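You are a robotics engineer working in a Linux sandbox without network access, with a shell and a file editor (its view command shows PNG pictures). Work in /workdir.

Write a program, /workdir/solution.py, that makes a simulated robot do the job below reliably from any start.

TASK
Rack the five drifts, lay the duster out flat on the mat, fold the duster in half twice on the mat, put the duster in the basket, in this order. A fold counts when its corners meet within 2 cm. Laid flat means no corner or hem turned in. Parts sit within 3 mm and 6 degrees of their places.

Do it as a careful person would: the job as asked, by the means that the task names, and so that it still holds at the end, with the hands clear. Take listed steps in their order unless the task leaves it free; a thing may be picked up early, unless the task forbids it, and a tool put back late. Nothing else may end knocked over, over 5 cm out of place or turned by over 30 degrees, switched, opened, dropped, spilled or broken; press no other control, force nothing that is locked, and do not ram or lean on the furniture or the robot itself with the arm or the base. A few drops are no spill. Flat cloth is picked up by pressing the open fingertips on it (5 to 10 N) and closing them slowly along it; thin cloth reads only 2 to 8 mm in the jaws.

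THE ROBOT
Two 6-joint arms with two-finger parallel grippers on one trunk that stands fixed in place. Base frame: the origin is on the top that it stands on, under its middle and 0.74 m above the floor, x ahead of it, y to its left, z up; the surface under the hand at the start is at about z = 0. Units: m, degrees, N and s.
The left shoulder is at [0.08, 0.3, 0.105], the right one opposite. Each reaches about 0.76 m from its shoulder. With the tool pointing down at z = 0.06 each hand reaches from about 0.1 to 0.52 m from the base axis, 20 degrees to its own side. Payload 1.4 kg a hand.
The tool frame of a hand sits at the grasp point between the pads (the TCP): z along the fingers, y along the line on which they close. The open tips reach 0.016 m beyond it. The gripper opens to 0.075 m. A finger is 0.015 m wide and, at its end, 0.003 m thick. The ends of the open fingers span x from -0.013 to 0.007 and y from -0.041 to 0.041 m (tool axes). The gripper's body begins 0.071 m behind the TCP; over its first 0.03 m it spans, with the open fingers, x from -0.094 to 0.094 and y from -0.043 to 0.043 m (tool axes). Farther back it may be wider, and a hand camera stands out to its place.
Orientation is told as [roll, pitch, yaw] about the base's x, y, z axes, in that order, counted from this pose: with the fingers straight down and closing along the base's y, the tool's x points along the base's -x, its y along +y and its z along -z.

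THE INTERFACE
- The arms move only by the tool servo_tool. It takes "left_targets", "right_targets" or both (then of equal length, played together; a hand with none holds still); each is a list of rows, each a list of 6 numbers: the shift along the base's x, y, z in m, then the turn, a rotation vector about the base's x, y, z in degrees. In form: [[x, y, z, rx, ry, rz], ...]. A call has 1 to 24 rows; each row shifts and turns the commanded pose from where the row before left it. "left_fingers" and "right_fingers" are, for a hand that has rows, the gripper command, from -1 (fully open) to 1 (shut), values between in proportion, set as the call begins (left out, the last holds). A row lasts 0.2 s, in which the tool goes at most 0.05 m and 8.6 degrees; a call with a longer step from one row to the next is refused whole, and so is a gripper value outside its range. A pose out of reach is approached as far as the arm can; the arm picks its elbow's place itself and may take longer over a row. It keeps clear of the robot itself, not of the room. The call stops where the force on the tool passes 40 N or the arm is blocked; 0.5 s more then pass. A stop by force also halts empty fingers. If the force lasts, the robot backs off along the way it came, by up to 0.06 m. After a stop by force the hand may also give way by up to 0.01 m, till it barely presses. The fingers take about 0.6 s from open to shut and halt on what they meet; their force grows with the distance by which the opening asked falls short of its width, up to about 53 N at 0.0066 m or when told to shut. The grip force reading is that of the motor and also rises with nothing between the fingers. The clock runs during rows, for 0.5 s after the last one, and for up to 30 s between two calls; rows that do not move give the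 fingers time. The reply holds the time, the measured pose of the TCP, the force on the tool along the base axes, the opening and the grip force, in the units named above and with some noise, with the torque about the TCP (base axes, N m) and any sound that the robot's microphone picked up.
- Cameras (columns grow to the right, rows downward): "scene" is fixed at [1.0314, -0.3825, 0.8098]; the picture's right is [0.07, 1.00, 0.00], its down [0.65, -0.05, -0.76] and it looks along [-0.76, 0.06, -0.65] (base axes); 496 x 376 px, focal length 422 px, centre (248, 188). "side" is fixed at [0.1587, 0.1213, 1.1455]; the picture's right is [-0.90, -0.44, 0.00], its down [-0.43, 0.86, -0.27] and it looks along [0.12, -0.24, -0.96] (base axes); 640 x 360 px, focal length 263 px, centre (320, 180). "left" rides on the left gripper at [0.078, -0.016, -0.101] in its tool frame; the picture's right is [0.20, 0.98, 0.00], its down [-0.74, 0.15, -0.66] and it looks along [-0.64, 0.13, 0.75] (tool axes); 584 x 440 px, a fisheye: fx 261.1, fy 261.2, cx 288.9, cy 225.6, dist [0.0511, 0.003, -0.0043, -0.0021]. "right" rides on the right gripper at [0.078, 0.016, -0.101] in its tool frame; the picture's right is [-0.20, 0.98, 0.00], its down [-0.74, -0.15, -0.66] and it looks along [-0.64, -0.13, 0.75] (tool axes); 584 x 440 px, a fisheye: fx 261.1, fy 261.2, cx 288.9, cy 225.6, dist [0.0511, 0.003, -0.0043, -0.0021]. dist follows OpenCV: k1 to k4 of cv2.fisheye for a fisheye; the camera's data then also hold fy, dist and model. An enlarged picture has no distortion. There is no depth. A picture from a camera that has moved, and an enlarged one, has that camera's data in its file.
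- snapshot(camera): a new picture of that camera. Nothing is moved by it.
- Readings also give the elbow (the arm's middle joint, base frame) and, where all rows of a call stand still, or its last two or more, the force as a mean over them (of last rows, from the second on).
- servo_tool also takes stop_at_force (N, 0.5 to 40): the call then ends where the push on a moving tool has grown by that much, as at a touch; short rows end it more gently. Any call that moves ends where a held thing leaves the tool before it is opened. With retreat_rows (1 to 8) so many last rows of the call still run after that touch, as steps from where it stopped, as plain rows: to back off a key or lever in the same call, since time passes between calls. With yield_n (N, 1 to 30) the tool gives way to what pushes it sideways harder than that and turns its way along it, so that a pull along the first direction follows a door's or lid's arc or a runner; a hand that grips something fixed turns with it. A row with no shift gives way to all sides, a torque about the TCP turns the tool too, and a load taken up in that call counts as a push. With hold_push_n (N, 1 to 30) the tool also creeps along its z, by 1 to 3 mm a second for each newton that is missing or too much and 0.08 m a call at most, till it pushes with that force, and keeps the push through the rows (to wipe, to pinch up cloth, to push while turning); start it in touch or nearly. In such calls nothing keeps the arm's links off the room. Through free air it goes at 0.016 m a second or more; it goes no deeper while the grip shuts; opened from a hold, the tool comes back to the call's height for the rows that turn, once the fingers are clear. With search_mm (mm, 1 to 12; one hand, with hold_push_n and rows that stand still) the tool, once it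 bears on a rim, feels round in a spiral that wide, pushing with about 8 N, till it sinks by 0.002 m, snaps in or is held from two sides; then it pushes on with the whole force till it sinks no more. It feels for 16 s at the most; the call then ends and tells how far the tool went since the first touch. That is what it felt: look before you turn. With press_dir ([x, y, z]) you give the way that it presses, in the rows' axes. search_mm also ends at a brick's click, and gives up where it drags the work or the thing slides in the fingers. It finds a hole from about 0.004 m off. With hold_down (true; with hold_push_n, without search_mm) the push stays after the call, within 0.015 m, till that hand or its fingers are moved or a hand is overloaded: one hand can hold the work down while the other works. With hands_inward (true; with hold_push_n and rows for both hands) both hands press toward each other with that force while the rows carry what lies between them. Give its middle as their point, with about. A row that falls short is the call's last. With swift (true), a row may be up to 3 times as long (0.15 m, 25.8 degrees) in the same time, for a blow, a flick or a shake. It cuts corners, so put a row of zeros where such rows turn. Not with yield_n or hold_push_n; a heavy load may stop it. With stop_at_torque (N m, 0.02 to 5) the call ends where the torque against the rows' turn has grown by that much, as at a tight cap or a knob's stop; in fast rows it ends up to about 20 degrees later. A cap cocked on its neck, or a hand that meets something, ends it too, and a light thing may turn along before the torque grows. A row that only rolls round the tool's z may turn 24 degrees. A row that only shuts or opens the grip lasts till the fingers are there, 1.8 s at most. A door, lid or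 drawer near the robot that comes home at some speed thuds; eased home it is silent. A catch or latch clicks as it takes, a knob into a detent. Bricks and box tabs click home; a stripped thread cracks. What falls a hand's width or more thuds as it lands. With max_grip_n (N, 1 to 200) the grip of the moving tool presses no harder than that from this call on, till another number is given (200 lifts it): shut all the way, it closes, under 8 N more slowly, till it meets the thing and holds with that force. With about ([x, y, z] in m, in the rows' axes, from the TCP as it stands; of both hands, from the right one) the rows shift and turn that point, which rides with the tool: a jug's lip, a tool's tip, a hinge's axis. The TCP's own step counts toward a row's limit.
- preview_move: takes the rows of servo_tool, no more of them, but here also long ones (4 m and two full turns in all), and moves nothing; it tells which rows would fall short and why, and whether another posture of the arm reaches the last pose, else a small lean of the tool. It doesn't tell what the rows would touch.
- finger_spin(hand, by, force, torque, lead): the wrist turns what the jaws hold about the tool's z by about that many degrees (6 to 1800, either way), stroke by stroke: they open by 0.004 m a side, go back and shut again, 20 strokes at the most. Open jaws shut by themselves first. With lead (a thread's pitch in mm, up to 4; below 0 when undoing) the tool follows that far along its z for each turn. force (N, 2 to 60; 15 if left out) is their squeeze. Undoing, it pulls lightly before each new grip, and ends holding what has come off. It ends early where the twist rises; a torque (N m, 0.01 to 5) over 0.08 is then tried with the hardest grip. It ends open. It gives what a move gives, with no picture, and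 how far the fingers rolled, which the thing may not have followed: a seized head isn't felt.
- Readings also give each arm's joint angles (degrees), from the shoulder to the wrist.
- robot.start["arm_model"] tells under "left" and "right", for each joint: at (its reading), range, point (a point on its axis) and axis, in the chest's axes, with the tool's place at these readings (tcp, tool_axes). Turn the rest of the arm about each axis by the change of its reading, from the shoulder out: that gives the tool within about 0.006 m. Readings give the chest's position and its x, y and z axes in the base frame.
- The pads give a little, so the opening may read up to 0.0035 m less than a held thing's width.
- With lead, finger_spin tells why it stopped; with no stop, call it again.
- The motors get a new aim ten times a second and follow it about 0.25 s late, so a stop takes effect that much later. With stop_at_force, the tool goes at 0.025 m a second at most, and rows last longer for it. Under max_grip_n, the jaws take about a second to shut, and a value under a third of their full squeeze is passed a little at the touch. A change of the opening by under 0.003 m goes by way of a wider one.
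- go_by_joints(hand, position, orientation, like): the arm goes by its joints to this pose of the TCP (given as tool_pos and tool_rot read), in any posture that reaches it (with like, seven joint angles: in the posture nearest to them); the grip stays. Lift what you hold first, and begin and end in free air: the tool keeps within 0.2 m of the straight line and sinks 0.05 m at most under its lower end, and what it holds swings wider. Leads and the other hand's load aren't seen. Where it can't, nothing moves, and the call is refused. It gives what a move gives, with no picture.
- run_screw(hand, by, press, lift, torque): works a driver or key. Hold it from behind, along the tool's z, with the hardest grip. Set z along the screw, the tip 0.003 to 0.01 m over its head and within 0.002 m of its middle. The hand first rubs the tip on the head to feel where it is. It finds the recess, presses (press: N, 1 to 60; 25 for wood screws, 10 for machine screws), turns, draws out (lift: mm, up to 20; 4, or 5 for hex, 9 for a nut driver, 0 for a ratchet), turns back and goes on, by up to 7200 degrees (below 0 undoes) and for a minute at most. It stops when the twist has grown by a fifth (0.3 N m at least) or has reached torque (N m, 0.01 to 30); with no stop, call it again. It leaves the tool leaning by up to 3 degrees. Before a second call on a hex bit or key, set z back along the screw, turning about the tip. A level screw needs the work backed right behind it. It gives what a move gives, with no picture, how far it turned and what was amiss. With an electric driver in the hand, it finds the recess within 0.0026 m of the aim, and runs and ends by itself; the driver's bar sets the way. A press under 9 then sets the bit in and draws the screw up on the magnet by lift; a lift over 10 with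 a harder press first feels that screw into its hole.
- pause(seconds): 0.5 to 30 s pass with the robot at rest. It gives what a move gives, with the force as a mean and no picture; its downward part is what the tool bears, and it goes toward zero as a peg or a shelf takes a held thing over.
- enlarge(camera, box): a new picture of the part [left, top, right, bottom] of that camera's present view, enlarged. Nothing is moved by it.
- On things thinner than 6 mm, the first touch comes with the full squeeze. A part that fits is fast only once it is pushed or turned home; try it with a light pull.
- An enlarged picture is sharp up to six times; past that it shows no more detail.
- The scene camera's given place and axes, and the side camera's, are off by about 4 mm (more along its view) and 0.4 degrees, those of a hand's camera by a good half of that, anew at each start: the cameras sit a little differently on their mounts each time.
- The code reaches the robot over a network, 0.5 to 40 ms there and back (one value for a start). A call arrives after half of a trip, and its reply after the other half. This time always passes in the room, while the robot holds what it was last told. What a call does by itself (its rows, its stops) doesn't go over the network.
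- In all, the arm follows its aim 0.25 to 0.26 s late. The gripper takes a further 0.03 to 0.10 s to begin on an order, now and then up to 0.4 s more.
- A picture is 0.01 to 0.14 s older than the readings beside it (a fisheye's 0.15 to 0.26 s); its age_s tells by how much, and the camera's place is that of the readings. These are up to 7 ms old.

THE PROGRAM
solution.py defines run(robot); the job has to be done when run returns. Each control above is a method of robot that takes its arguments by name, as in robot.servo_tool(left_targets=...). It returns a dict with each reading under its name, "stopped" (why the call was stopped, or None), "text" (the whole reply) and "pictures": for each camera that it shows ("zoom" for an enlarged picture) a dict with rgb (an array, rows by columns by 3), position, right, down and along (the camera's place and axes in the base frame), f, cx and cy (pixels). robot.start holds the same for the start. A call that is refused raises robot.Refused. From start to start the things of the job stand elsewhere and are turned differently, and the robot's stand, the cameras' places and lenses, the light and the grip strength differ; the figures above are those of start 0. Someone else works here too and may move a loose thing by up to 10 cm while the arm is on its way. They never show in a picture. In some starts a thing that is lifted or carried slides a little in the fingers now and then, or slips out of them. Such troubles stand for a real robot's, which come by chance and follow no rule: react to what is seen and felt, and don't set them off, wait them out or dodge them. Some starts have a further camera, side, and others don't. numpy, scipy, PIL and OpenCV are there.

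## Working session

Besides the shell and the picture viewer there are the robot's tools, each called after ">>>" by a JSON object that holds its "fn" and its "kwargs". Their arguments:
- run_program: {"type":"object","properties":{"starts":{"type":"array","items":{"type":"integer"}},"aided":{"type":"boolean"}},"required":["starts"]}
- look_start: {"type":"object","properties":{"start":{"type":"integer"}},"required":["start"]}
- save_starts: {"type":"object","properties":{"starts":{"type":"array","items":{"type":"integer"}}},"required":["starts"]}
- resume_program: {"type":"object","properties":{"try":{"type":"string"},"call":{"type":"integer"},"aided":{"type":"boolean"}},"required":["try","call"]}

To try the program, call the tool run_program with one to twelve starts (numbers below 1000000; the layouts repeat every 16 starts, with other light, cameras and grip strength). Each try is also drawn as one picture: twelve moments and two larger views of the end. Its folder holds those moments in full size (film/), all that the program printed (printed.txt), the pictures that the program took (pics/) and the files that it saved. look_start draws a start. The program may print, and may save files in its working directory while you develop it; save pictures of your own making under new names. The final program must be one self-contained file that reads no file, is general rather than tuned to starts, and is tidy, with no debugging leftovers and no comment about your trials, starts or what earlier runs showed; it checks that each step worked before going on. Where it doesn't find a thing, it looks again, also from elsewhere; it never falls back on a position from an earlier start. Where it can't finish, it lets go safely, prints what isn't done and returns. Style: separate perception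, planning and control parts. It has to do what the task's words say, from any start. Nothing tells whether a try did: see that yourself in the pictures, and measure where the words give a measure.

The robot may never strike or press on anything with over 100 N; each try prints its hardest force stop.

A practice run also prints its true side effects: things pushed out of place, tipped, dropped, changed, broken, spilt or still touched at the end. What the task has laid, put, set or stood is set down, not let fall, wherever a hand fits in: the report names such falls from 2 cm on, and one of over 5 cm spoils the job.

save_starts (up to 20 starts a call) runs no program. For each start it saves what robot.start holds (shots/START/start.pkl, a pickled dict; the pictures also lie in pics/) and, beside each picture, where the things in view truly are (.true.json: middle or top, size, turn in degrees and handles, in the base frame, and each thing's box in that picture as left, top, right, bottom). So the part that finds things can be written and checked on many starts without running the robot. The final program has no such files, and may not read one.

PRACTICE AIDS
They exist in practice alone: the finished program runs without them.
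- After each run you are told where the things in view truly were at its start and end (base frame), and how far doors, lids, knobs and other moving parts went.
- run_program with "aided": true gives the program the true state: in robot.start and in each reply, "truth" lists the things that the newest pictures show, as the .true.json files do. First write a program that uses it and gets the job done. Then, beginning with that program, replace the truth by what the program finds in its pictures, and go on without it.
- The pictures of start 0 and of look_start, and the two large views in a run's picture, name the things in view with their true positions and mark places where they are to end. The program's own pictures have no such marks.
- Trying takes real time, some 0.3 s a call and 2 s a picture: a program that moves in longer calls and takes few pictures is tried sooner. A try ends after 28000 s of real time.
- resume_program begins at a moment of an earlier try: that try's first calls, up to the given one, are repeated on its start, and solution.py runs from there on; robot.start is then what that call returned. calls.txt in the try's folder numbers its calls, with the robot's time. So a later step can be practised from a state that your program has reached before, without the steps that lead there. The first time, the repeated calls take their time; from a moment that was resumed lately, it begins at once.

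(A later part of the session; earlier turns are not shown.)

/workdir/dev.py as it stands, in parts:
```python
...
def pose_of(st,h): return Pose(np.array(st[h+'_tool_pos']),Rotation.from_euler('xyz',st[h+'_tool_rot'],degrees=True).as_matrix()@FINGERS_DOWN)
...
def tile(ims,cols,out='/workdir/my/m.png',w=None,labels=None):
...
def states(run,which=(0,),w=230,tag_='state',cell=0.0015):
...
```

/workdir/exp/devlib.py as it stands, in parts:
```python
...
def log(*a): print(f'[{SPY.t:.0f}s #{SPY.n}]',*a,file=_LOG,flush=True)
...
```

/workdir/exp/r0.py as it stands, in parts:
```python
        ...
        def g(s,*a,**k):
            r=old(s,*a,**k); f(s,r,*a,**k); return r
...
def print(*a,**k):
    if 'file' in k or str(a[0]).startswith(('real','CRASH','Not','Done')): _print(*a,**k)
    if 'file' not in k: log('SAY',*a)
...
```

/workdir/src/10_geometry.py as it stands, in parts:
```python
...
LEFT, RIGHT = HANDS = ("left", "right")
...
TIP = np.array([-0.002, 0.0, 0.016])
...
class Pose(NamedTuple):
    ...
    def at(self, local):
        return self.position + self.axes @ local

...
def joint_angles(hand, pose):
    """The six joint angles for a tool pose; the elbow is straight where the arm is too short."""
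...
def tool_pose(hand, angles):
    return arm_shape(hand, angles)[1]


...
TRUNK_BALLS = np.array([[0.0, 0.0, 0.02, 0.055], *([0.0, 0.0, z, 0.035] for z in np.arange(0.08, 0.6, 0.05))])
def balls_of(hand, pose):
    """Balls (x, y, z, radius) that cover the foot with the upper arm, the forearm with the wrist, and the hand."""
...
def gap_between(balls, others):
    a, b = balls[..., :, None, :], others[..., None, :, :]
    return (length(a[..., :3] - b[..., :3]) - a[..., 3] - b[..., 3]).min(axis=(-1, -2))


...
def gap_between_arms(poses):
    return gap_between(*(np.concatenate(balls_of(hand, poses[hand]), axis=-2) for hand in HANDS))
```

```bash
cd /workdir
for s in 56 57 58 59 61 63 65 66 70 71; do echo == $s; grep -E "SAY|STOPPED|txt" runs/020_start$s/log.txt | grep -v real | sed 's/approached as far as the arm can//; s/the commanded pose is now the measured one//' | cut -c1-260 | head -24; done
```

```text
== 56
[47s #45]   STOPPED: stopped in row 10 (right hand): the held thing left the tool; 
[47s #45] SAY The orange drift: it did not get to the rack.
[421s #322] SAY The duster: the fingers missed it.
== 57
[221s #219] SAY The purple drift: it would not go into its tube.
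[441s #353]   STOPPED: stopped in row 4 (right hand): the held thing left the tool; 
[450s #355] SAY The duster: the move was cut short.
[474s #368]   txt: left hand out of reach, : row 7 (row 7: the arm would meet the other arm; short by 0.008 m and 2.0 degrees) [57.3, 24.6, 0.0, 63.6, 78.8, 83.0, 65.5] [28.6, 46.0, 0.0, 54.3, 77.3, 91.6, -36.3]
[474s #368] SAY The duster: the way was blocked.
[492s #377]   txt: left hand out of reach, : row 8 (row 8: the arm would meet the other arm; short by 0.004 m and 1.0 degrees) [57.1, 25.8, 0.0, 61.0, 79.5, 84.1, 64.8] [27.7, 46.7, 0.0, 51.7, 78.6, 91.0, -35.0]
[492s #377] SAY The duster: the way was blocked.
== 58
[128s #131] SAY The orange drift: it is not where it was.
[246s #209]   STOPPED: stopped in row 1 (right hand): the force on the tool passed its limit at 40 N (the readings are from after the stop); 
[278s #224] SAY The duster: the move was cut short.
[284s #226]   STOPPED: stopped in row 3 (right hand): the force on the tool passed its limit at 46 N (the readings are from after the stop); 
== 59
[372s #285] SAY The duster: the way was blocked.
[505s #357]   txt: right hand out of reach, : row 2 (row 2: joint 4 at its end (1 is at the shoulder); short by 0.005 m and 1.0 degrees) [81.3, 41.5, 0.0, 51.6, 78.6, 86.7, -8.8] [-28.0, -36.0, 0.0, 133.7, 80.9, 95.6, -44.4]
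[506s #358]   txt: right hand out of reach, : row 1 (row 1: joint 4 at its end (1 is at the shoulder); short by 0.01 m and 2.0 degrees) [81.1, 41.5, 0.0, 47.6, 82.1, 86.6, -8.7] [-28.0, -35.9, 0.0, 133.6, 81.1, 95.7, -44.4]
[507s #359]   txt: right hand out of reach, : row 1 (row 1: joint 4 at its end (1 is at the shoulder); short by 0.015 m and 2.0 degrees) [81.0, 40.3, 0.0, 47.7, 82.5, 86.6, -8.1] [-28.0, -35.9, 0.0, 133.6, 81.1, 95.7, -44.4]
[513s #365]   txt: right hand out of reach, : row 1 (row 1: joint 4 at its end (1 is at the shoulder); short by 0.016 m and 3.0 degrees) [81.3, 37.4, 0.0, 65.1, 71.7, 104.7, 65.9] [-27.8, -35.6, 0.0, 133.4, 81.4, 95.8, -44.2]
[513s #365] SAY The duster: the way was blocked.
[514s #366]   txt: right hand out of reach, : row 1 (row 1: joint 4 at its end (1 is at the shoulder); short by 0.013 m and 3.0 degrees) [81.2, 37.3, 0.0, 59.1, 74.9, 104.6, 65.8] [-27.8, -35.6, 0.0, 133.4, 81.5, 95.8, -44.2]
[515s #367]   txt: right hand out of reach, : row 1 (row 1: joint 4 at its end (1 is at the shoulder); short by 0.014 m and 3.0 degrees) [81.2, 37.5, 0.0, 49.2, 81.7, 104.8, 66.1] [-27.8, -35.7, 0.0, 133.4, 81.5, 95.8, -44.2]
[516s #368]   txt: right hand out of reach, : row 1 (row 1: joint 4 at its end (1 is at the shoulder); short by 0.013 m and 2.0 degrees) [81.1, 38.2, 0.0, 49.2, 83.2, 104.7, 66.1] [-27.6, -35.3, 0.0, 133.3, 81.6, 96.0, -43.7]
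[519s #374]   txt: right hand out of reach, : row 1 (row 1: joint 4 at its end (1 is at the shoulder); short by 0.015 m and 3.0 degrees) [79.9, 38.1, 0.0, 67.5, 71.2, 104.7, 65.3] [-27.3, -35.3, 0.0, 133.3, 81.7, 96.1, -43.6]
[519s #374] SAY The duster: the way was blocked.
[520s #375]   txt: right hand out of reach, : row 1 (row 1: joint 4 at its end (1 is at the shoulder); short by 0.013 m and 3.0 degrees) [79.9, 36.9, 0.0, 63.9, 73.5, 104.7, 65.2] [-27.3, -35.3, 0.0, 133.3, 81.7, 96.1, -43.5]
[521s #376]   txt: right hand out of reach, : row 1 (row 1: joint 4 at its end (1 is at the shoulder); short by 0.014 m and 3.0 degrees) [79.8, 36.7, 0.0, 55.9, 78.9, 104.6, 65.1] [-27.3, -35.3, 0.0, 133.2, 81.7, 96.1, -43.5]
[522s #377]   txt: right hand out of reach, : row 1 (row 1: joint 4 at its end (1 is at the shoulder); short by 0.009 m and 3.0 degrees) [79.6, 36.7, 0.0, 51.4, 82.6, 104.6, 65.1] [-27.5, -34.9, 0.0, 133.2, 81.7, 96.0, -43.6]
[526s #383]   txt: right hand out of reach, : row 1 (row 1: joint 4 at its end (1 is at the shoulder); short by 0.012 m and 5.0 degrees) [80.3, 36.0, 0.0, 66.2, 72.8, 104.5, 64.5] [-27.5, -34.3, 0.0, 133.1, 81.9, 96.0, -43.6]
[526s #383] SAY The duster: the way was blocked.
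[527s #384]   txt: right hand out of reach, : row 1 (row 1: joint 4 at its end (1 is at the shoulder); short by 0.014 m and 3.0 degrees) [80.2, 35.4, 0.0, 61.0, 76.0, 104.5, 64.3] [-27.5, -34.3, 0.0, 133.1, 81.9, 96.0, -43.6]
[528s #385]   txt: right hand out of reach, : row 1 (row 1: joint 4 at its end (1 is at the shoulder); short by 0.01 m and 5.0 degrees) [80.1, 35.4, 0.0, 52.8, 81.9, 104.4, 64.2] [-27.4, -34.3, 0.0, 133.1, 81.9, 96.0, -43.6]
[529s #386]   txt: right hand out of reach, : row 1 (row 1: joint 4 at its end (1 is at the shoulder); short by 0.011 m and 4.0 degrees) [79.9, 35.7, 0.0, 52.7, 83.4, 104.0, 64.2] [-27.6, -33.7, 0.0, 133.1, 81.9, 96.0, -43.7]
[532s #392]   txt: right hand out of reach, : row 1 (row 1: joint 4 at its end (1 is at the shoulder); short by 0.012 m and 5.0 degrees) [81.0, 37.3, 0.0, 64.9, 72.3, 103.7, 64.4] [-27.6, -33.7, 0.0, 133.0, 82.0, 96.0, -43.7]
[532s #392] SAY The duster: the way was blocked.
[533s #393]   txt: right hand out of reach, : row 1 (row 1: joint 4 at its end (1 is at the shoulder); short by 0.013 m and 3.0 degrees) [80.9, 37.3, 0.0, 60.1, 75.7, 103.7, 64.4] [-27.5, -33.1, 0.0, 133.0, 82.1, 96.0, -43.7]
[534s #394]   txt: right hand out of reach, : row 1 (row 1: joint 4 at its end (1 is at the shoulder); short by 0.014 m and 4.0 degrees) [80.8, 38.4, 0.0, 50.9, 81.7, 103.6, 64.3] [-27.5, -33.1, 0.0, 133.0, 82.1, 96.0, -43.7]
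[535s #395]   txt: right hand out of reach, : row 1 (row 1: joint 4 at its end (1 is at the shoulder); short by 0.01 m and 5.0 degrees) [80.8, 38.9, 0.0, 50.6, 83.7, 103.5, 64.3] [-27.5, -33.1, 0.0, 133.0, 82.1, 96.0, -43.6]
== 61
[292s #252]   txt: right hand out of reach, : row 13 (row 13: the arm would meet the robot's body; short by 0.01 m and 3.0 degrees) [64.4, 37.4, 0.0, 51.2, 78.3, 78.4, -21.7] [-69.8, -35.2, 0.0, 128.1, 84.3, 77.6, 32.7]
[292s #252] SAY The duster: the way was blocked.
[301s #259]   txt: right hand out of reach, : row 12 (row 12: the arm would meet the robot's body; short by 0.004 m and 2.0 degrees) [62.3, 35.1, 0.0, 53.1, 76.5, 76.2, -16.2] [-69.9, -36.2, 0.0, 128.3, 84.0, 75.6, 33.6]
[301s #259] SAY The duster: the way was blocked.
[309s #265]   txt: right hand out of reach, : row 13 (row 13: the arm would meet the robot's body; short by 0.016 m and 5.0 degrees) [64.9, 43.4, 0.0, 43.9, 82.1, 80.5, -19.5] [-71.0, -34.5, 0.0, 129.2, 82.6, 74.4, 26.4]
[309s #265] SAY The duster: the way was blocked.
[318s #272]   txt: right hand out of reach, : row 14 (row 14: the arm would meet the robot's body; short by 0.018 m and 5.0 degrees) [65.5, 42.3, 0.0, 46.7, 79.8, 80.3, -28.0] [-69.2, -34.1, 0.0, 129.6, 81.4, 75.3, 28.1]
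[318s #272] SAY The duster: the way was blocked.
[328s #279]   txt: right hand out of reach, : row 14 (row 14: the arm would meet the robot's body; short by 0.019 m and 6.0 degrees) [65.3, 42.2, 0.0, 47.1, 79.4, 80.3, -29.0] [-68.9, -35.5, 0.0, 130.1, 81.3, 76.0, 29.5]
[328s #279] SAY The duster: the way was blocked.
== 63
[274s #200] SAY The duster: the move was cut short.
== 65
[52s #51]   STOPPED: stopped in row 6 (right hand): the force on the tool passed its limit at 40 N (the readings are from after the stop); 
[204s #205] SAY The purple drift: it is not where it was.
[211s #211] SAY The purple drift: it is not where it was.
[218s #217] SAY The purple drift: it is not where it was.
[226s #223] SAY The purple drift: it is not where it was.
[232s #229] SAY The purple drift: it is not where it was.
[240s #235] SAY The purple drift: it is not where it was.
[247s #241] SAY The purple drift: it is not where it was.
[254s #247] SAY The purple drift: it is not where it was.
[262s #253] SAY The purple drift: it is not where it was.
[269s #259] SAY The purple drift: it is not where it was.
[276s #265] SAY The purple drift: it is not where it was.
[284s #271] SAY The purple drift: it is not where it was.
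[291s #277] SAY The purple drift: it is not where it was.
[298s #283] SAY The purple drift: it is not where it was.
[306s #289] SAY The purple drift: it is not where it was.
[312s #295] SAY The purple drift: it is not where it was.
[319s #301] SAY The purple drift: it is not where it was.
[326s #307] SAY The purple drift: it is not where it was.
[345s #318]   STOPPED: stopped in row 1 (right hand): the force on the tool passed its limit at 52 N (the readings are from after the stop); 
[354s #325] SAY Not racked not all the drifts would go in
[543s #419]   txt: right hand out of reach, : row 11 (row 11: joint 4 at its end (1 is at the shoulder); short by 0.03 m and 8.0 degrees) [66.5, 29.7, 0.0, 51.5, 81.8, 69.9, 11.3] [-66.7, -41.1, 0.0, 94.3, 86.8, 60.6, -24.0]
[593s #448]   txt: left hand out of reach, : row 9 (row 9: joint 4 at its end (1 is at the shoulder); short by 0.007 m and 1.0 degrees) [64.3, 72.4, 0.0, 12.8, 89.4, 91.3, -25.4] [-20.7, 10.0, 0.0, 118.0, 50.6, 88.8, -16.1]
[594s #449]   txt: left hand out of reach, : row 3 (row 3: joint 4 at its end (1 is at the shoulder); short by 0.0 m and 0.0 degrees) [64.3, 72.7, 0.0, 11.9, 89.8, 91.3, -25.4] [-20.7, 10.0, 0.0, 118.0, 50.5, 88.8, -16.2]
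== 66
[560s #356]   STOPPED: stopped in row 2 (right hand): the arm was blocked (arm near the robot's body); 
[560s #356]   txt: right hand out of reach, : row 2 (row 2: the arm would meet the robot's body; short by 0.005 m and 2.0 degrees) [80.0, 49.3, 0.0, 53.4, 79.7, 85.2, -10.9] [-47.8, -19.4, 0.0, 134.4, 77.5, 85.1, -44.4]
[561s #357]   STOPPED: stopped in row 1 (right hand): the arm was blocked (arm near the robot's body); 
[561s #357]   txt: right hand out of reach, : row 1 (row 1: the arm would meet the robot's body; short by 0.015 m and 5.0 degrees) [79.9, 49.3, 0.0, 53.4, 79.7, 85.2, -10.9] [-47.8, -19.4, 0.0, 134.4, 77.5, 85.2, -44.4]
[562s #358]   STOPPED: stopped in row 1 (right hand): the arm was blocked (arm near the robot's body); 
[562s #358]   txt: right hand out of reach, : row 1 (row 1: the arm would meet the robot's body; short by 0.015 m and 4.0 degrees) [79.9, 49.3, 0.0, 53.4, 79.7, 85.2, -10.9] [-47.8, -19.4, 0.0, 134.4, 77.5, 85.2, -44.4]
== 70
[134s #135]   txt: right hand out of reach, : row 3 (row 3: the arm would meet the robot's body; short by 0.011 m and 1.0 degrees) [18.2, -10.7, 0.0, 78.1, 82.1, 40.9, 33.3] [58.3, -28.0, 0.0, 139.1, 71.1, 90.0, 82.1]
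[135s #136]   STOPPED: stopped in row 4 (right hand): the force on the tool passed its limit at 44 N (the readings are from after the stop) (hand on the robot's body); 
[143s #141]   txt: right hand out of reach, : row 2 (row 2: the arm would meet the robot's body; short by 0.004 m and 0.0 degrees) [18.2, -10.7, 0.0, 78.1, 82.0, 41.0, 33.2] [55.3, -26.3, 0.0, 146.1, 57.4, 87.5, 80.8]
[144s #142]   txt: right hand out of reach, : row 1 (row 1: the arm would meet the robot's body; short by 0.0 m and 0.0 degrees) [18.2, -10.7, 0.0, 78.1, 82.0, 41.0, 33.2] [55.3, -26.3, 0.0, 146.1, 57.2, 87.5, 80.7]
[149s #143]   txt: right hand out of reach, : row 1 (row 1: the arm would meet the robot's body; short by 0.0 m and 0.0 degrees) [18.2, -10.7, 0.0, 78.1, 82.0, 41.0, 33.2] [55.3, -25.5, 0.0, 147.3, 55.2, 87.4, 80.7]
== 71
[259s #224] SAY The duster: it is not where it was.
[267s #231] SAY The duster: it is not where it was.
[332s #264] SAY The duster: the move was cut short.
[348s #274] SAY The duster: the way was blocked.
```

```bash
cd /workdir; cat >> dev.py <<'E'
def story(run):
    """top views of the states, labelled with the move that led to each"""
    import re
    ev=[(int(m[1]),(m[3] or 's')[0]+('!' if m[4]=='False' else '')) for m in re.finditer(r'#(\d+)\] (MOVED (\w+) (\w+)|STROKED)',open(f'/workdir/runs/{run}/log.txt').read())]
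    ims,lab=states(run); out=[]
    for l in lab:
        n=int(l.split('#')[1].split()[0]); b=[k for m,k in ev if m<n]; out.append(l+' '+(b[-1].upper() if b else ''))
    return ims,out
E
python3 - <<'E'
from dev import *
I=[];L=[]
for s in (56,57,58,59,61,63,65,66,70,71):
    ims,lab=story(f'020_start{s}')
    I+=ims[1:];L+=lab[1:]
print(len(I))
tile(I,9,w=210,labels=L)
E
```

```text
94
```

View /workdir/my/m.png

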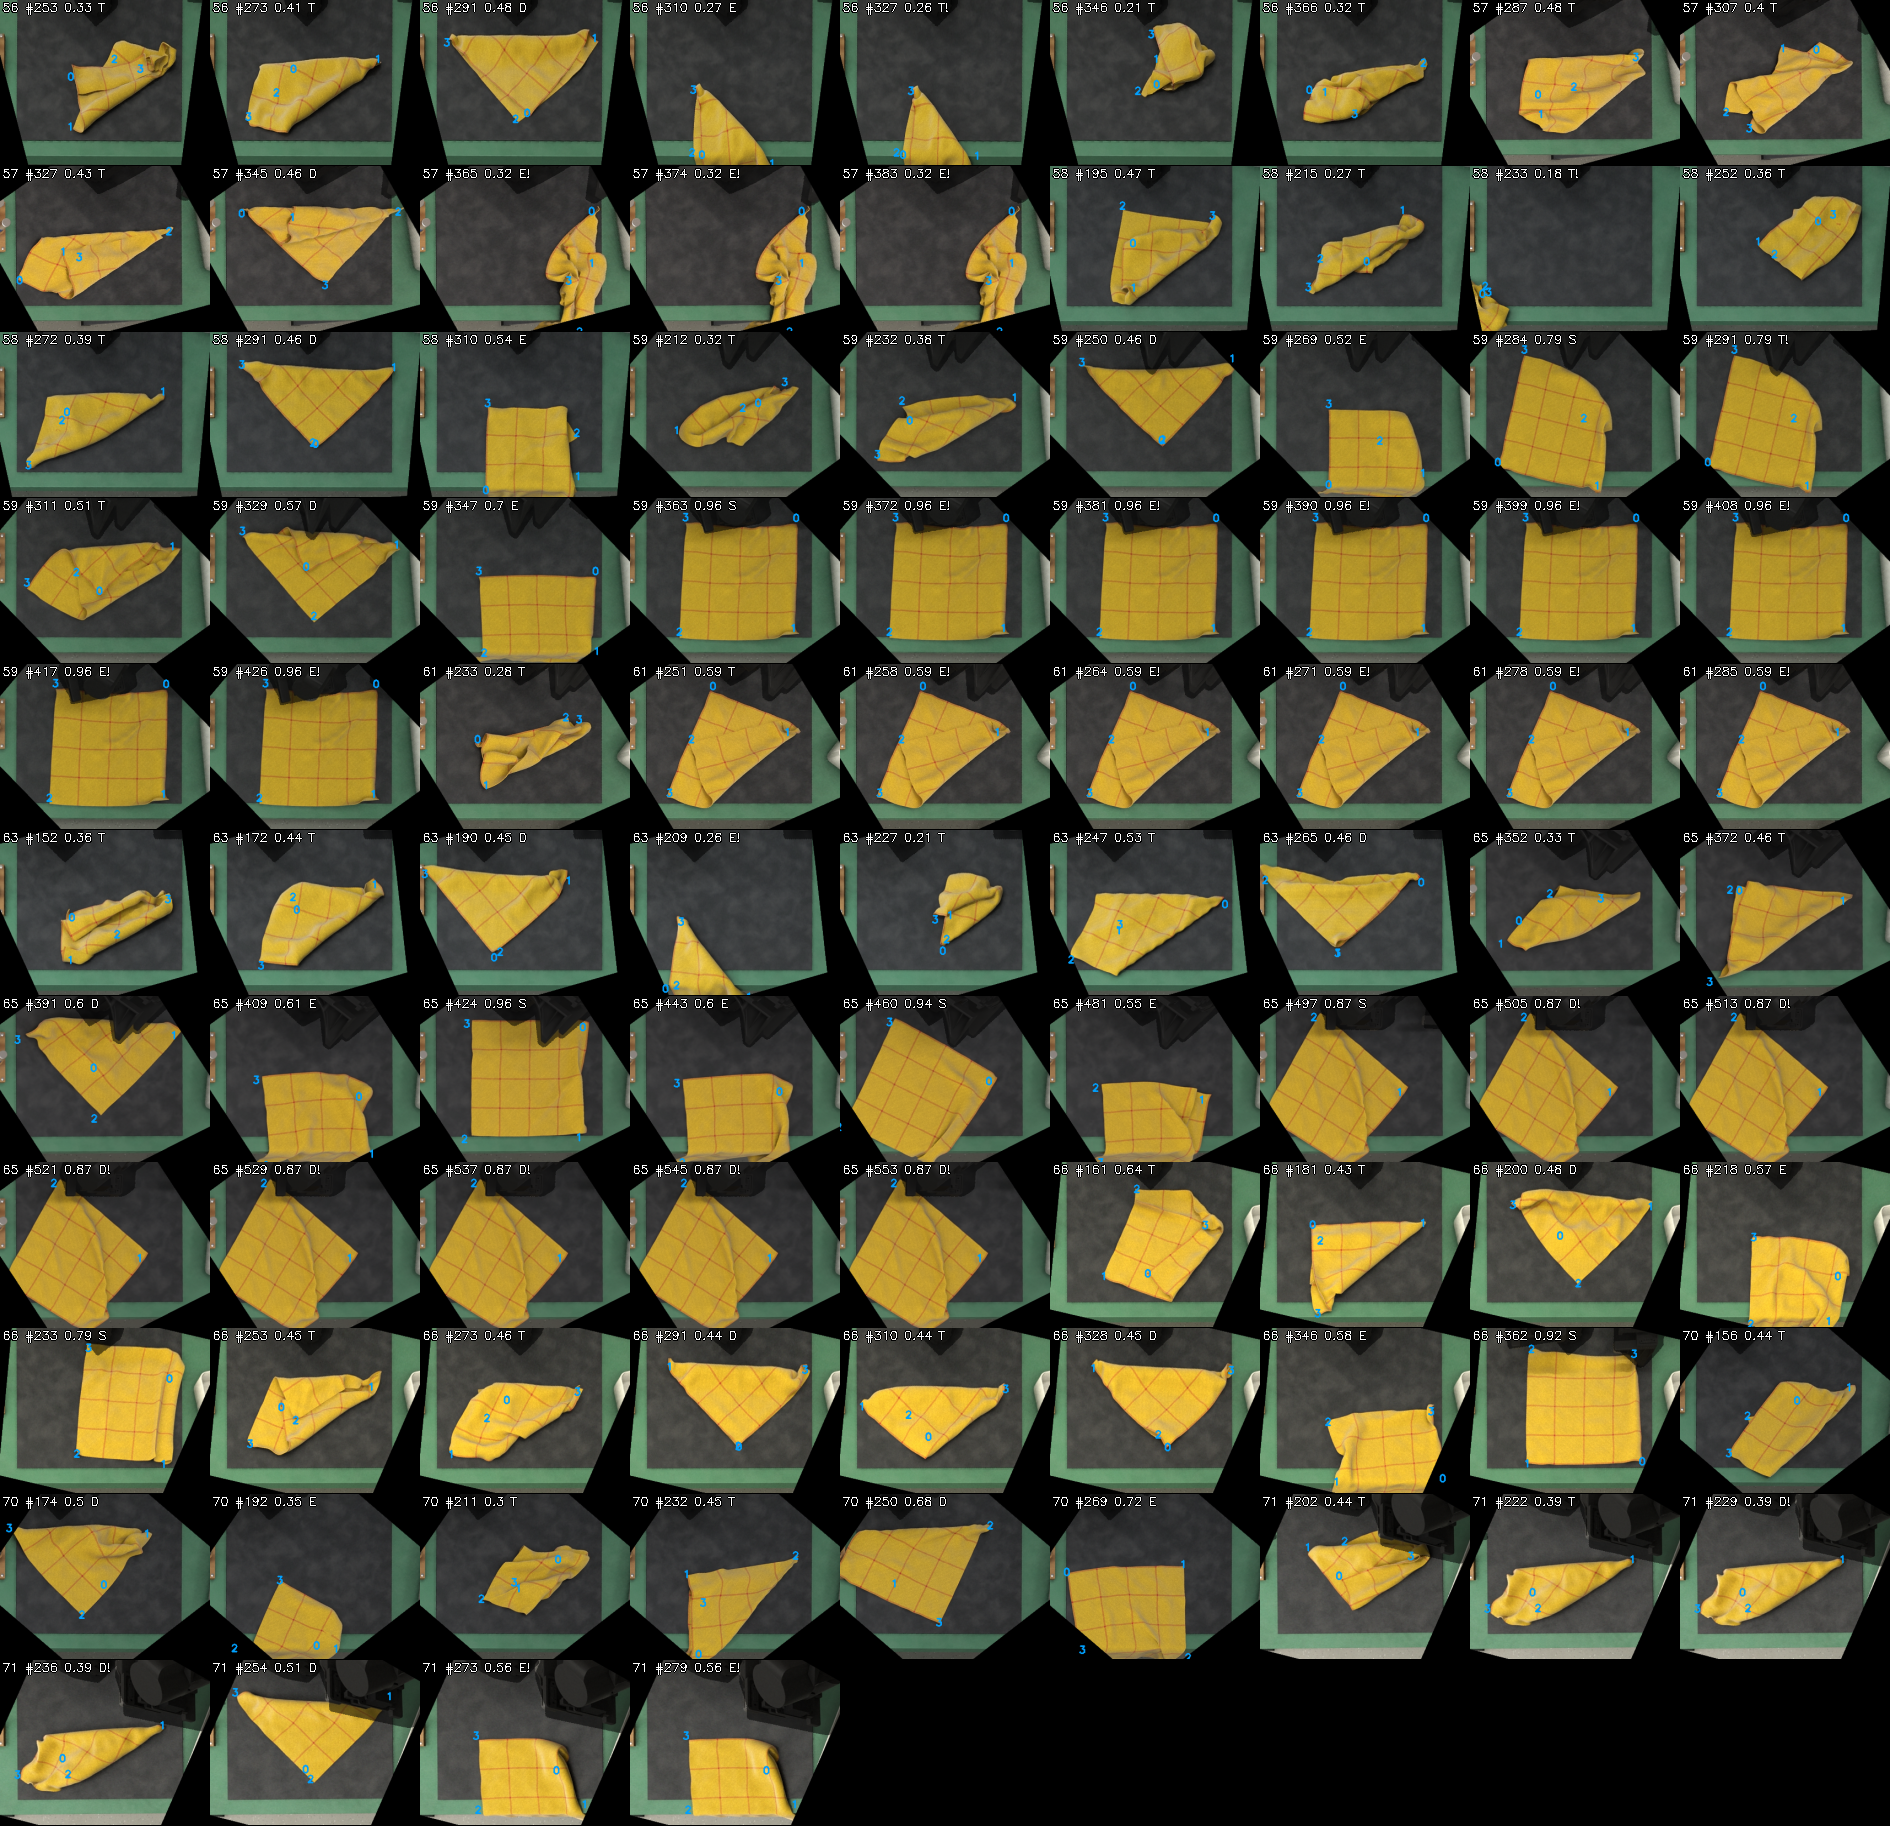

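```bash
cd /workdir
python3 - <<'E'
from dev import *
import pickle
st=pickle.load(open('shots/0/start.pkl','rb'))
for h in HANDS: print(st[h+'_joint angles'],joint_angles(h,pose_of(st,h)))
def P(h,j): return tool_pose(h,np.array(j)[[0,1,3,4,5,6]])
for j in ([-69.8,-35.2,0,128.1,84.3,77.6,32.7],[-68.9,-35.5,0,130.1,81.3,76,29.5],[58.3,-28,0,139.1,71.1,90,82.1],[55.3,-26.3,0,146.1,57.4,87.5,80.8],[55.3,-25.5,0,147.3,55.2,87.4,80.7],[-47.8,-19.4,0,134.4,77.5,85.1,-44.4]):
    p=P(RIGHT,j); u,l,g=balls_of(RIGHT,p)
    print(j,p.at(TIP),'upper',[round(float(gap_between(u,g[i:i+1])),3) for i in range(len(g))],'trunk',gap_between(np.vstack([l,g]),TRUNK_BALLS).round(3))
print(gap_between_arms({LEFT:P(LEFT,[57.3,24.6,0,63.6,78.8,83,65.5]),RIGHT:P(RIGHT,[28.6,46,0,54.3,77.3,91.6,-36.3])}))
E
for s in 59 65 66; do grep -B3 STROKED runs/020_start$s/log.txt | grep -E "press|STROKED|area" | cut -c1-250; done; grep -h -B1 -A1 "MOVED edge" runs/020_start*/log.txt | grep -E "pinched|STATE" | sed 's/\[\[.*\]\]//' | cut -c1-100 | paste - - | head -20; grep -h "MOVED" runs/020_start61/log.txt runs/020_start70/log.txt runs/020_start57/log.txt| cut -c1-170 | sed -n '3p;8p;19,21p'
```

```text
[0.7, 24.7, 0.0, 76.3, 78.9, 89.1, 1.2] [ 0.6447 24.7335 76.3335 78.915  89.1002  1.1449]
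[-78.7, 18.5, 0.0, 84.9, 78.5, 90.2, -77.2] [-78.6783  18.4496  84.8912  78.4496  90.2107 -77.2661]
[-69.8, -35.2, 0, 128.1, 84.3, 77.6, 32.7] [ 0.1494 -0.3655  0.1197] upper [0.034, 0.081, 0.1, 0.084, 0.117, 0.047, 0.09, 0.051, 0.039] trunk 0.105
[-68.9, -35.5, 0, 130.1, 81.3, 76, 29.5] [ 0.1547 -0.3673  0.1123] upper [0.025, 0.076, 0.098, 0.083, 0.116, 0.045, 0.088, 0.052, 0.042] trunk 0.104
[58.3, -28, 0, 139.1, 71.1, 90, 82.1] [ 0.0933 -0.1669  0.05  ] upper [0.106, 0.109, 0.079, 0.042, 0.093, 0.032, 0.087, 0.05, 0.068] trunk 0.049
[55.3, -26.3, 0, 146.1, 57.4, 87.5, 80.8] [ 0.1055 -0.1476  0.0177] upper [0.101, 0.101, 0.07, 0.044, 0.1, 0.034, 0.094, 0.073, 0.095] trunk 0.044
[55.3, -25.5, 0, 147.3, 55.2, 87.4, 80.7] [ 0.1061 -0.1461  0.011 ] upper [0.1, 0.099, 0.068, 0.045, 0.101, 0.034, 0.094, 0.076, 0.098] trunk 0.042
[-47.8, -19.4, 0, 134.4, 77.5, 85.1, -44.4] [ 0.1134 -0.3793  0.0593] upper [0.032, 0.073, 0.088, 0.103, 0.077, 0.071, 0.036, 0.039, 0.027] trunk 0.179
0.017290338134610374
[339s #269]   area 0.53 tips [([284.4, -384.2], 0.3), ([486.9, -385.7], 0.28), ([503.4, -142.7], 0.28), ([296.4, -178.7], 0.38)]
[349s #275]   press {'right': ([302.2, -355.8, 3.2], 9.5), 'left': ([320.7, -204.5, 8.8], 6.7)}
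[358s #278] STROKED {'right': [-32.8, 4.3], 'left': [-27.3, 34.2]}
[485s #347]   area 0.71 tips [([284.4, -411.2], 0.27), ([488.4, -397.7], 0.29), ([513.9, -174.2], 0.33), ([488.4, -108.2], 0.38), ([284.4, -93.2], 0.28)]
[496s #353]   press {'right': ([303.5, -384.5, 2.8], 6.8), 'left': ([305.3, -114.2, 4.9], 6.3)}
[504s #356] STROKED {'right': [-39.5, 16.4], 'left': [-26.3, 2.1]}
[522s #409]   area 0.61 tips [([261.2, -413.2], 0.3), ([463.7, -390.7], 0.3), ([483.2, -165.7], 0.21), ([460.7, -122.2], 0.28), ([300.2, -120.7], 0.39)]
[532s #415]   press {'right': ([277.5, -384.1, 4.7], 9.3), 'left': ([305.7, -155.6, 6.1], 3.2)}
[540s #418] STROKED {'right': [-26.2, 10.0], 'left': [-33.6, 14.4]}
[594s #449]   press {'right': ([286.4, -381.8, 4.3], 7.6), 'left': ([284.7, -124.9, -0.4], 19.3)}
[603s #452] STROKED {'right': [-26.5, 13.1], 'left': [-29.5, 22.8]}
[659s #481]   area 0.53 tips [([282.2, -414.7], 0.29), ([463.7, -402.7], 0.29), ([460.7, -153.7], 0.34), ([310.7, -125.2], 0.28)]
[668s #487]   press {'right': ([299.3, -385.6, 4.5], 10.1), 'left': ([330.2, -159.9, 7.1], 3.1)}
[678s #490] STROKED {'right': [-32.3, 18.9], 'left': [-29.8, 14.3]}
[302s #218]   area 0.66 tips [([261.8, -379.0], 0.31), ([494.3, -388.0], 0.29), ([515.3, -292.0], 0.42), ([515.3, -232.0], 0.38), ([515.3, -173.5], 0.39), ([362.3, -116.5], 0.41), ([288.8, -148.0], 0.44)]
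[312s #224]   press {'right': ([284.1, -353.2, 1.8], 8.0), 'left': ([322.4, -177.0, 8.6], 5.4)}
[322s #227] STROKED {'right': [-15.3, -9.0], 'left': [-25.5, 36.3]}
[540s #346]   area 0.69 tips [([275.3, -212.5], 0.46), ([306.8, -392.5], 0.3), ([495.8, -377.5], 0.27), ([515.3, -140.5], 0.34), ([461.3, -73.0], 0.24), ([273.8, -115.0], 0.25)]
[550s #352]   press {'right': ([322.6, -362.0, -1.0], 6.7), 'left': ([303.8, -130.0, 8.9], 3.3)}
[559s #355] STROKED {'right': [-36.4, 12.9], 'left': [-19.6, 14.3]}
[381s #299]   pinched {'left': 0.0021, 'right': 0.0026}	[401s #310] STATE TRUE  0.27 0.033
[464s #365] STATE TRUE  0.32 0.045	[481s #374] STATE TRUE  0.32 0.045
[499s #383] STATE TRUE  0.32 0.045	[415s #299]   pinched {'left': 0.0022, 'right': 0.0031}
[436s #310] STATE TRUE  0.54 0.037	[318s #258]   pinched {'left': 0.0022, 'right': 0.0036}
[339s #269] STATE TRUE  0.52 0.033	[467s #337]   pinched {'left': 0.0018, 'right': 0.0029}
[485s #347] STATE TRUE  0.7 0.017	[297s #258] STATE TRUE  0.59 0.041
[304s #264] STATE TRUE  0.59 0.041	[314s #271] STATE TRUE  0.59 0.041
[323s #278] STATE TRUE  0.59 0.041	[333s #285] STATE TRUE  0.59 0.041
[286s #209] STATE TRUE  0.26 0.03	[500s #399]   pinched {'left': 0.002, 'right': 0.0025}
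[522s #409] STATE TRUE  0.61 0.037	[563s #432]   pinched {'left': 0.002, 'right': 0.0025}
[584s #443] STATE TRUE  0.6 0.037	[634s #469]   pinched {'left': 0.0022, 'right': 0.0025}
[659s #481] STATE TRUE  0.55 0.023	[283s #208]   pinched {'left': 0.0025, 'right': 0.0032}
[302s #218] STATE TRUE  0.57 0.034	[522s #336]   pinched {'left': 0.0029, 'right': 0.0022}
[540s #346] STATE TRUE  0.58 0.033	[224s #182]   pinched {'left': 0.0039, 'right': 0.0025}
[244s #192] STATE TRUE  0.35 0.029	[370s #259]   pinched {'left': 0.0021, 'right': 0.0028}
[390s #269] STATE TRUE  0.72 0.013	[343s #273] STATE TRUE  0.56 0.037
[352s #279] STATE TRUE  0.56 0.037	
[292s #252] MOVED edge False {'left': ([244.8, -146.2], -101, 10, 0.055, 15), 'right': ([160.2, -348.1], -93, 15, 0.067, 184)}
[168s #151] MOVED tip True {'right': ([111.2, -156.9], -26, 0, 0.056, 14)}
[457s #359] MOVED edge False {'left': ([174.7, -95.5], -69, 0, 0.056, 19), 'right': ([345.0, -268.7], 11, 0, 0.056, 6)}
[474s #368] MOVED edge False {'right': ([447.8, -129.3], 60, 0, 0.055, 4), 'left': ([191.1, -119.1], -10, 15, 0.056, 33)}
[492s #377] MOVED edge False {'right': ([447.5, -129.2], 60, 0, 0.055, 5), 'left': ([192.6, -119.4], -10, 15, 0.056, 34)}
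```

```bash
cd /workdir; for s in 56 57 58 59 61 63 65 66 70 71; do echo -n "$s R:"; grep -h press runs/020_start$s/log.txt | grep -oP "'right': \(\[[^]]*, \K[-0-9.]+\], [-0-9.]+" | sed 's/\], /\//' | tr '\n' ' '; echo -n " L:"; grep -h press runs/020_start$s/log.txt | grep -oP "'left': \(\[[^]]*, \K[-0-9.]+\], [-0-9.]+" | sed 's/\], /\//'| tr '\n' ' '; echo; done; sed -n '/#20[5-9]/,/#226/p' runs/020_start58/log.txt | cut -c1-200 | head -20
```

```text
56 R:5.9/10.7 4.7/8.8 5.1/9.2 4.4/9.8 -10.0/2.1 -1.2/4.1 -3.1/10.9 1.3/8.9  L:14.3/8.2 14.6/11.2 
57 R:4.1/9.8 4.8/10.5 5.5/9.9 6.3/9.6 4.5/10.7  L:3.9/10.1 4.2/8.9 
58 R:4.1/10.1 3.2/11.0 2.9/10.6 3.7/10.0 3.1/10.6 0.6/9.4 4.0/10.8  L:7.3/9.2 6.5/10.6 
59 R:1.3/10.0 3.2/10.9 2.1/8.8 3.3/11.0 3.2/9.5 -0.9/8.3 3.7/10.0 2.6/10.5 2.8/6.8  L:3.2/10.5 3.3/9.7 8.8/6.7 6.6/9.9 5.9/9.3 4.9/6.3 
61 R:-4.7/11.3 -0.1/9.1  L:
63 R:4.2/10.6 3.5/9.6 4.4/10.5 4.4/9.7 -1.1/9.4 1.5/10.9 3.5/9.8  L:5.0/10.3 5.5/6.5 5.8/9.6 
65 R:3.3/10.4 2.4/9.6 2.7/6.8 5.2/9.0 4.7/9.3 5.1/8.4 4.3/7.6 7.0/9.6 4.5/10.1  L:3.9/7.7 4.4/10.2 6.1/3.2 4.2/6.8 -0.4/19.3 5.9/6.2 7.1/3.1 
66 R:1.5/10.0 0.6/8.3 0.8/7.8 1.4/10.9 1.8/8.0 3.0/9.4 1.2/8.7 1.9/9.2 1.6/8.9 -0.3/9.0 -0.9/12.1 -1.0/6.7  L:8.2/7.5 5.7/10.6 8.6/5.4 5.0/8.9 8.0/7.4 9.8/4.7 8.9/3.3 
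70 R:53.5/9.8 13.7/1.5 4.9/9.3 5.6/9.3 8.2/10.4 4.8/11.2 6.4/9.4 5.0/10.1  L:2.1/8.6 4.2/9.2 3.7/8.3 4.9/10.0 
71 R:-0.4/10.0 0.1/11.0 2.9/9.6 1.7/10.3  L:4.1/7.0 3.3/9.5 
[246s #209]   STOPPED: stopped in row 1 (right hand): the force on the tool passed its limit at 40 N (the readings are from after the stop); the commanded pose is now the measured one
[248s #210] MOVED tip True {'right': ([412.3, -379.8], -260, 0, 0.061, 43)}
[252s #215] STATE TRUE [[0.322, -0.279, 0.011], [0.182, -0.181, 0.004], [0.314, -0.405, 0.004], [0.392, -0.438, 0.004]] 0.27 0.052
[252s #215]   area 0.28 tips [([195.5, -178.6], 0.26), ([282.5, -396.1], 0.34), ([405.5, -435.1], 0.23), ([357.5, -270.1], 0.38), ([254.0, -138.1], 0.33)]
[265s #221]   press {'right': ([390.4, -413.2, 2.9], 10.6)}
[272s #223]   pinched {'right': 0.0023}
[278s #224] SAY The duster: the move was cut short.
[284s #226]   STOPPED: stopped in row 3 (right hand): the force on the tool passed its limit at 46 N (the readings are from after the stop); the commanded pose is now the measured one
```

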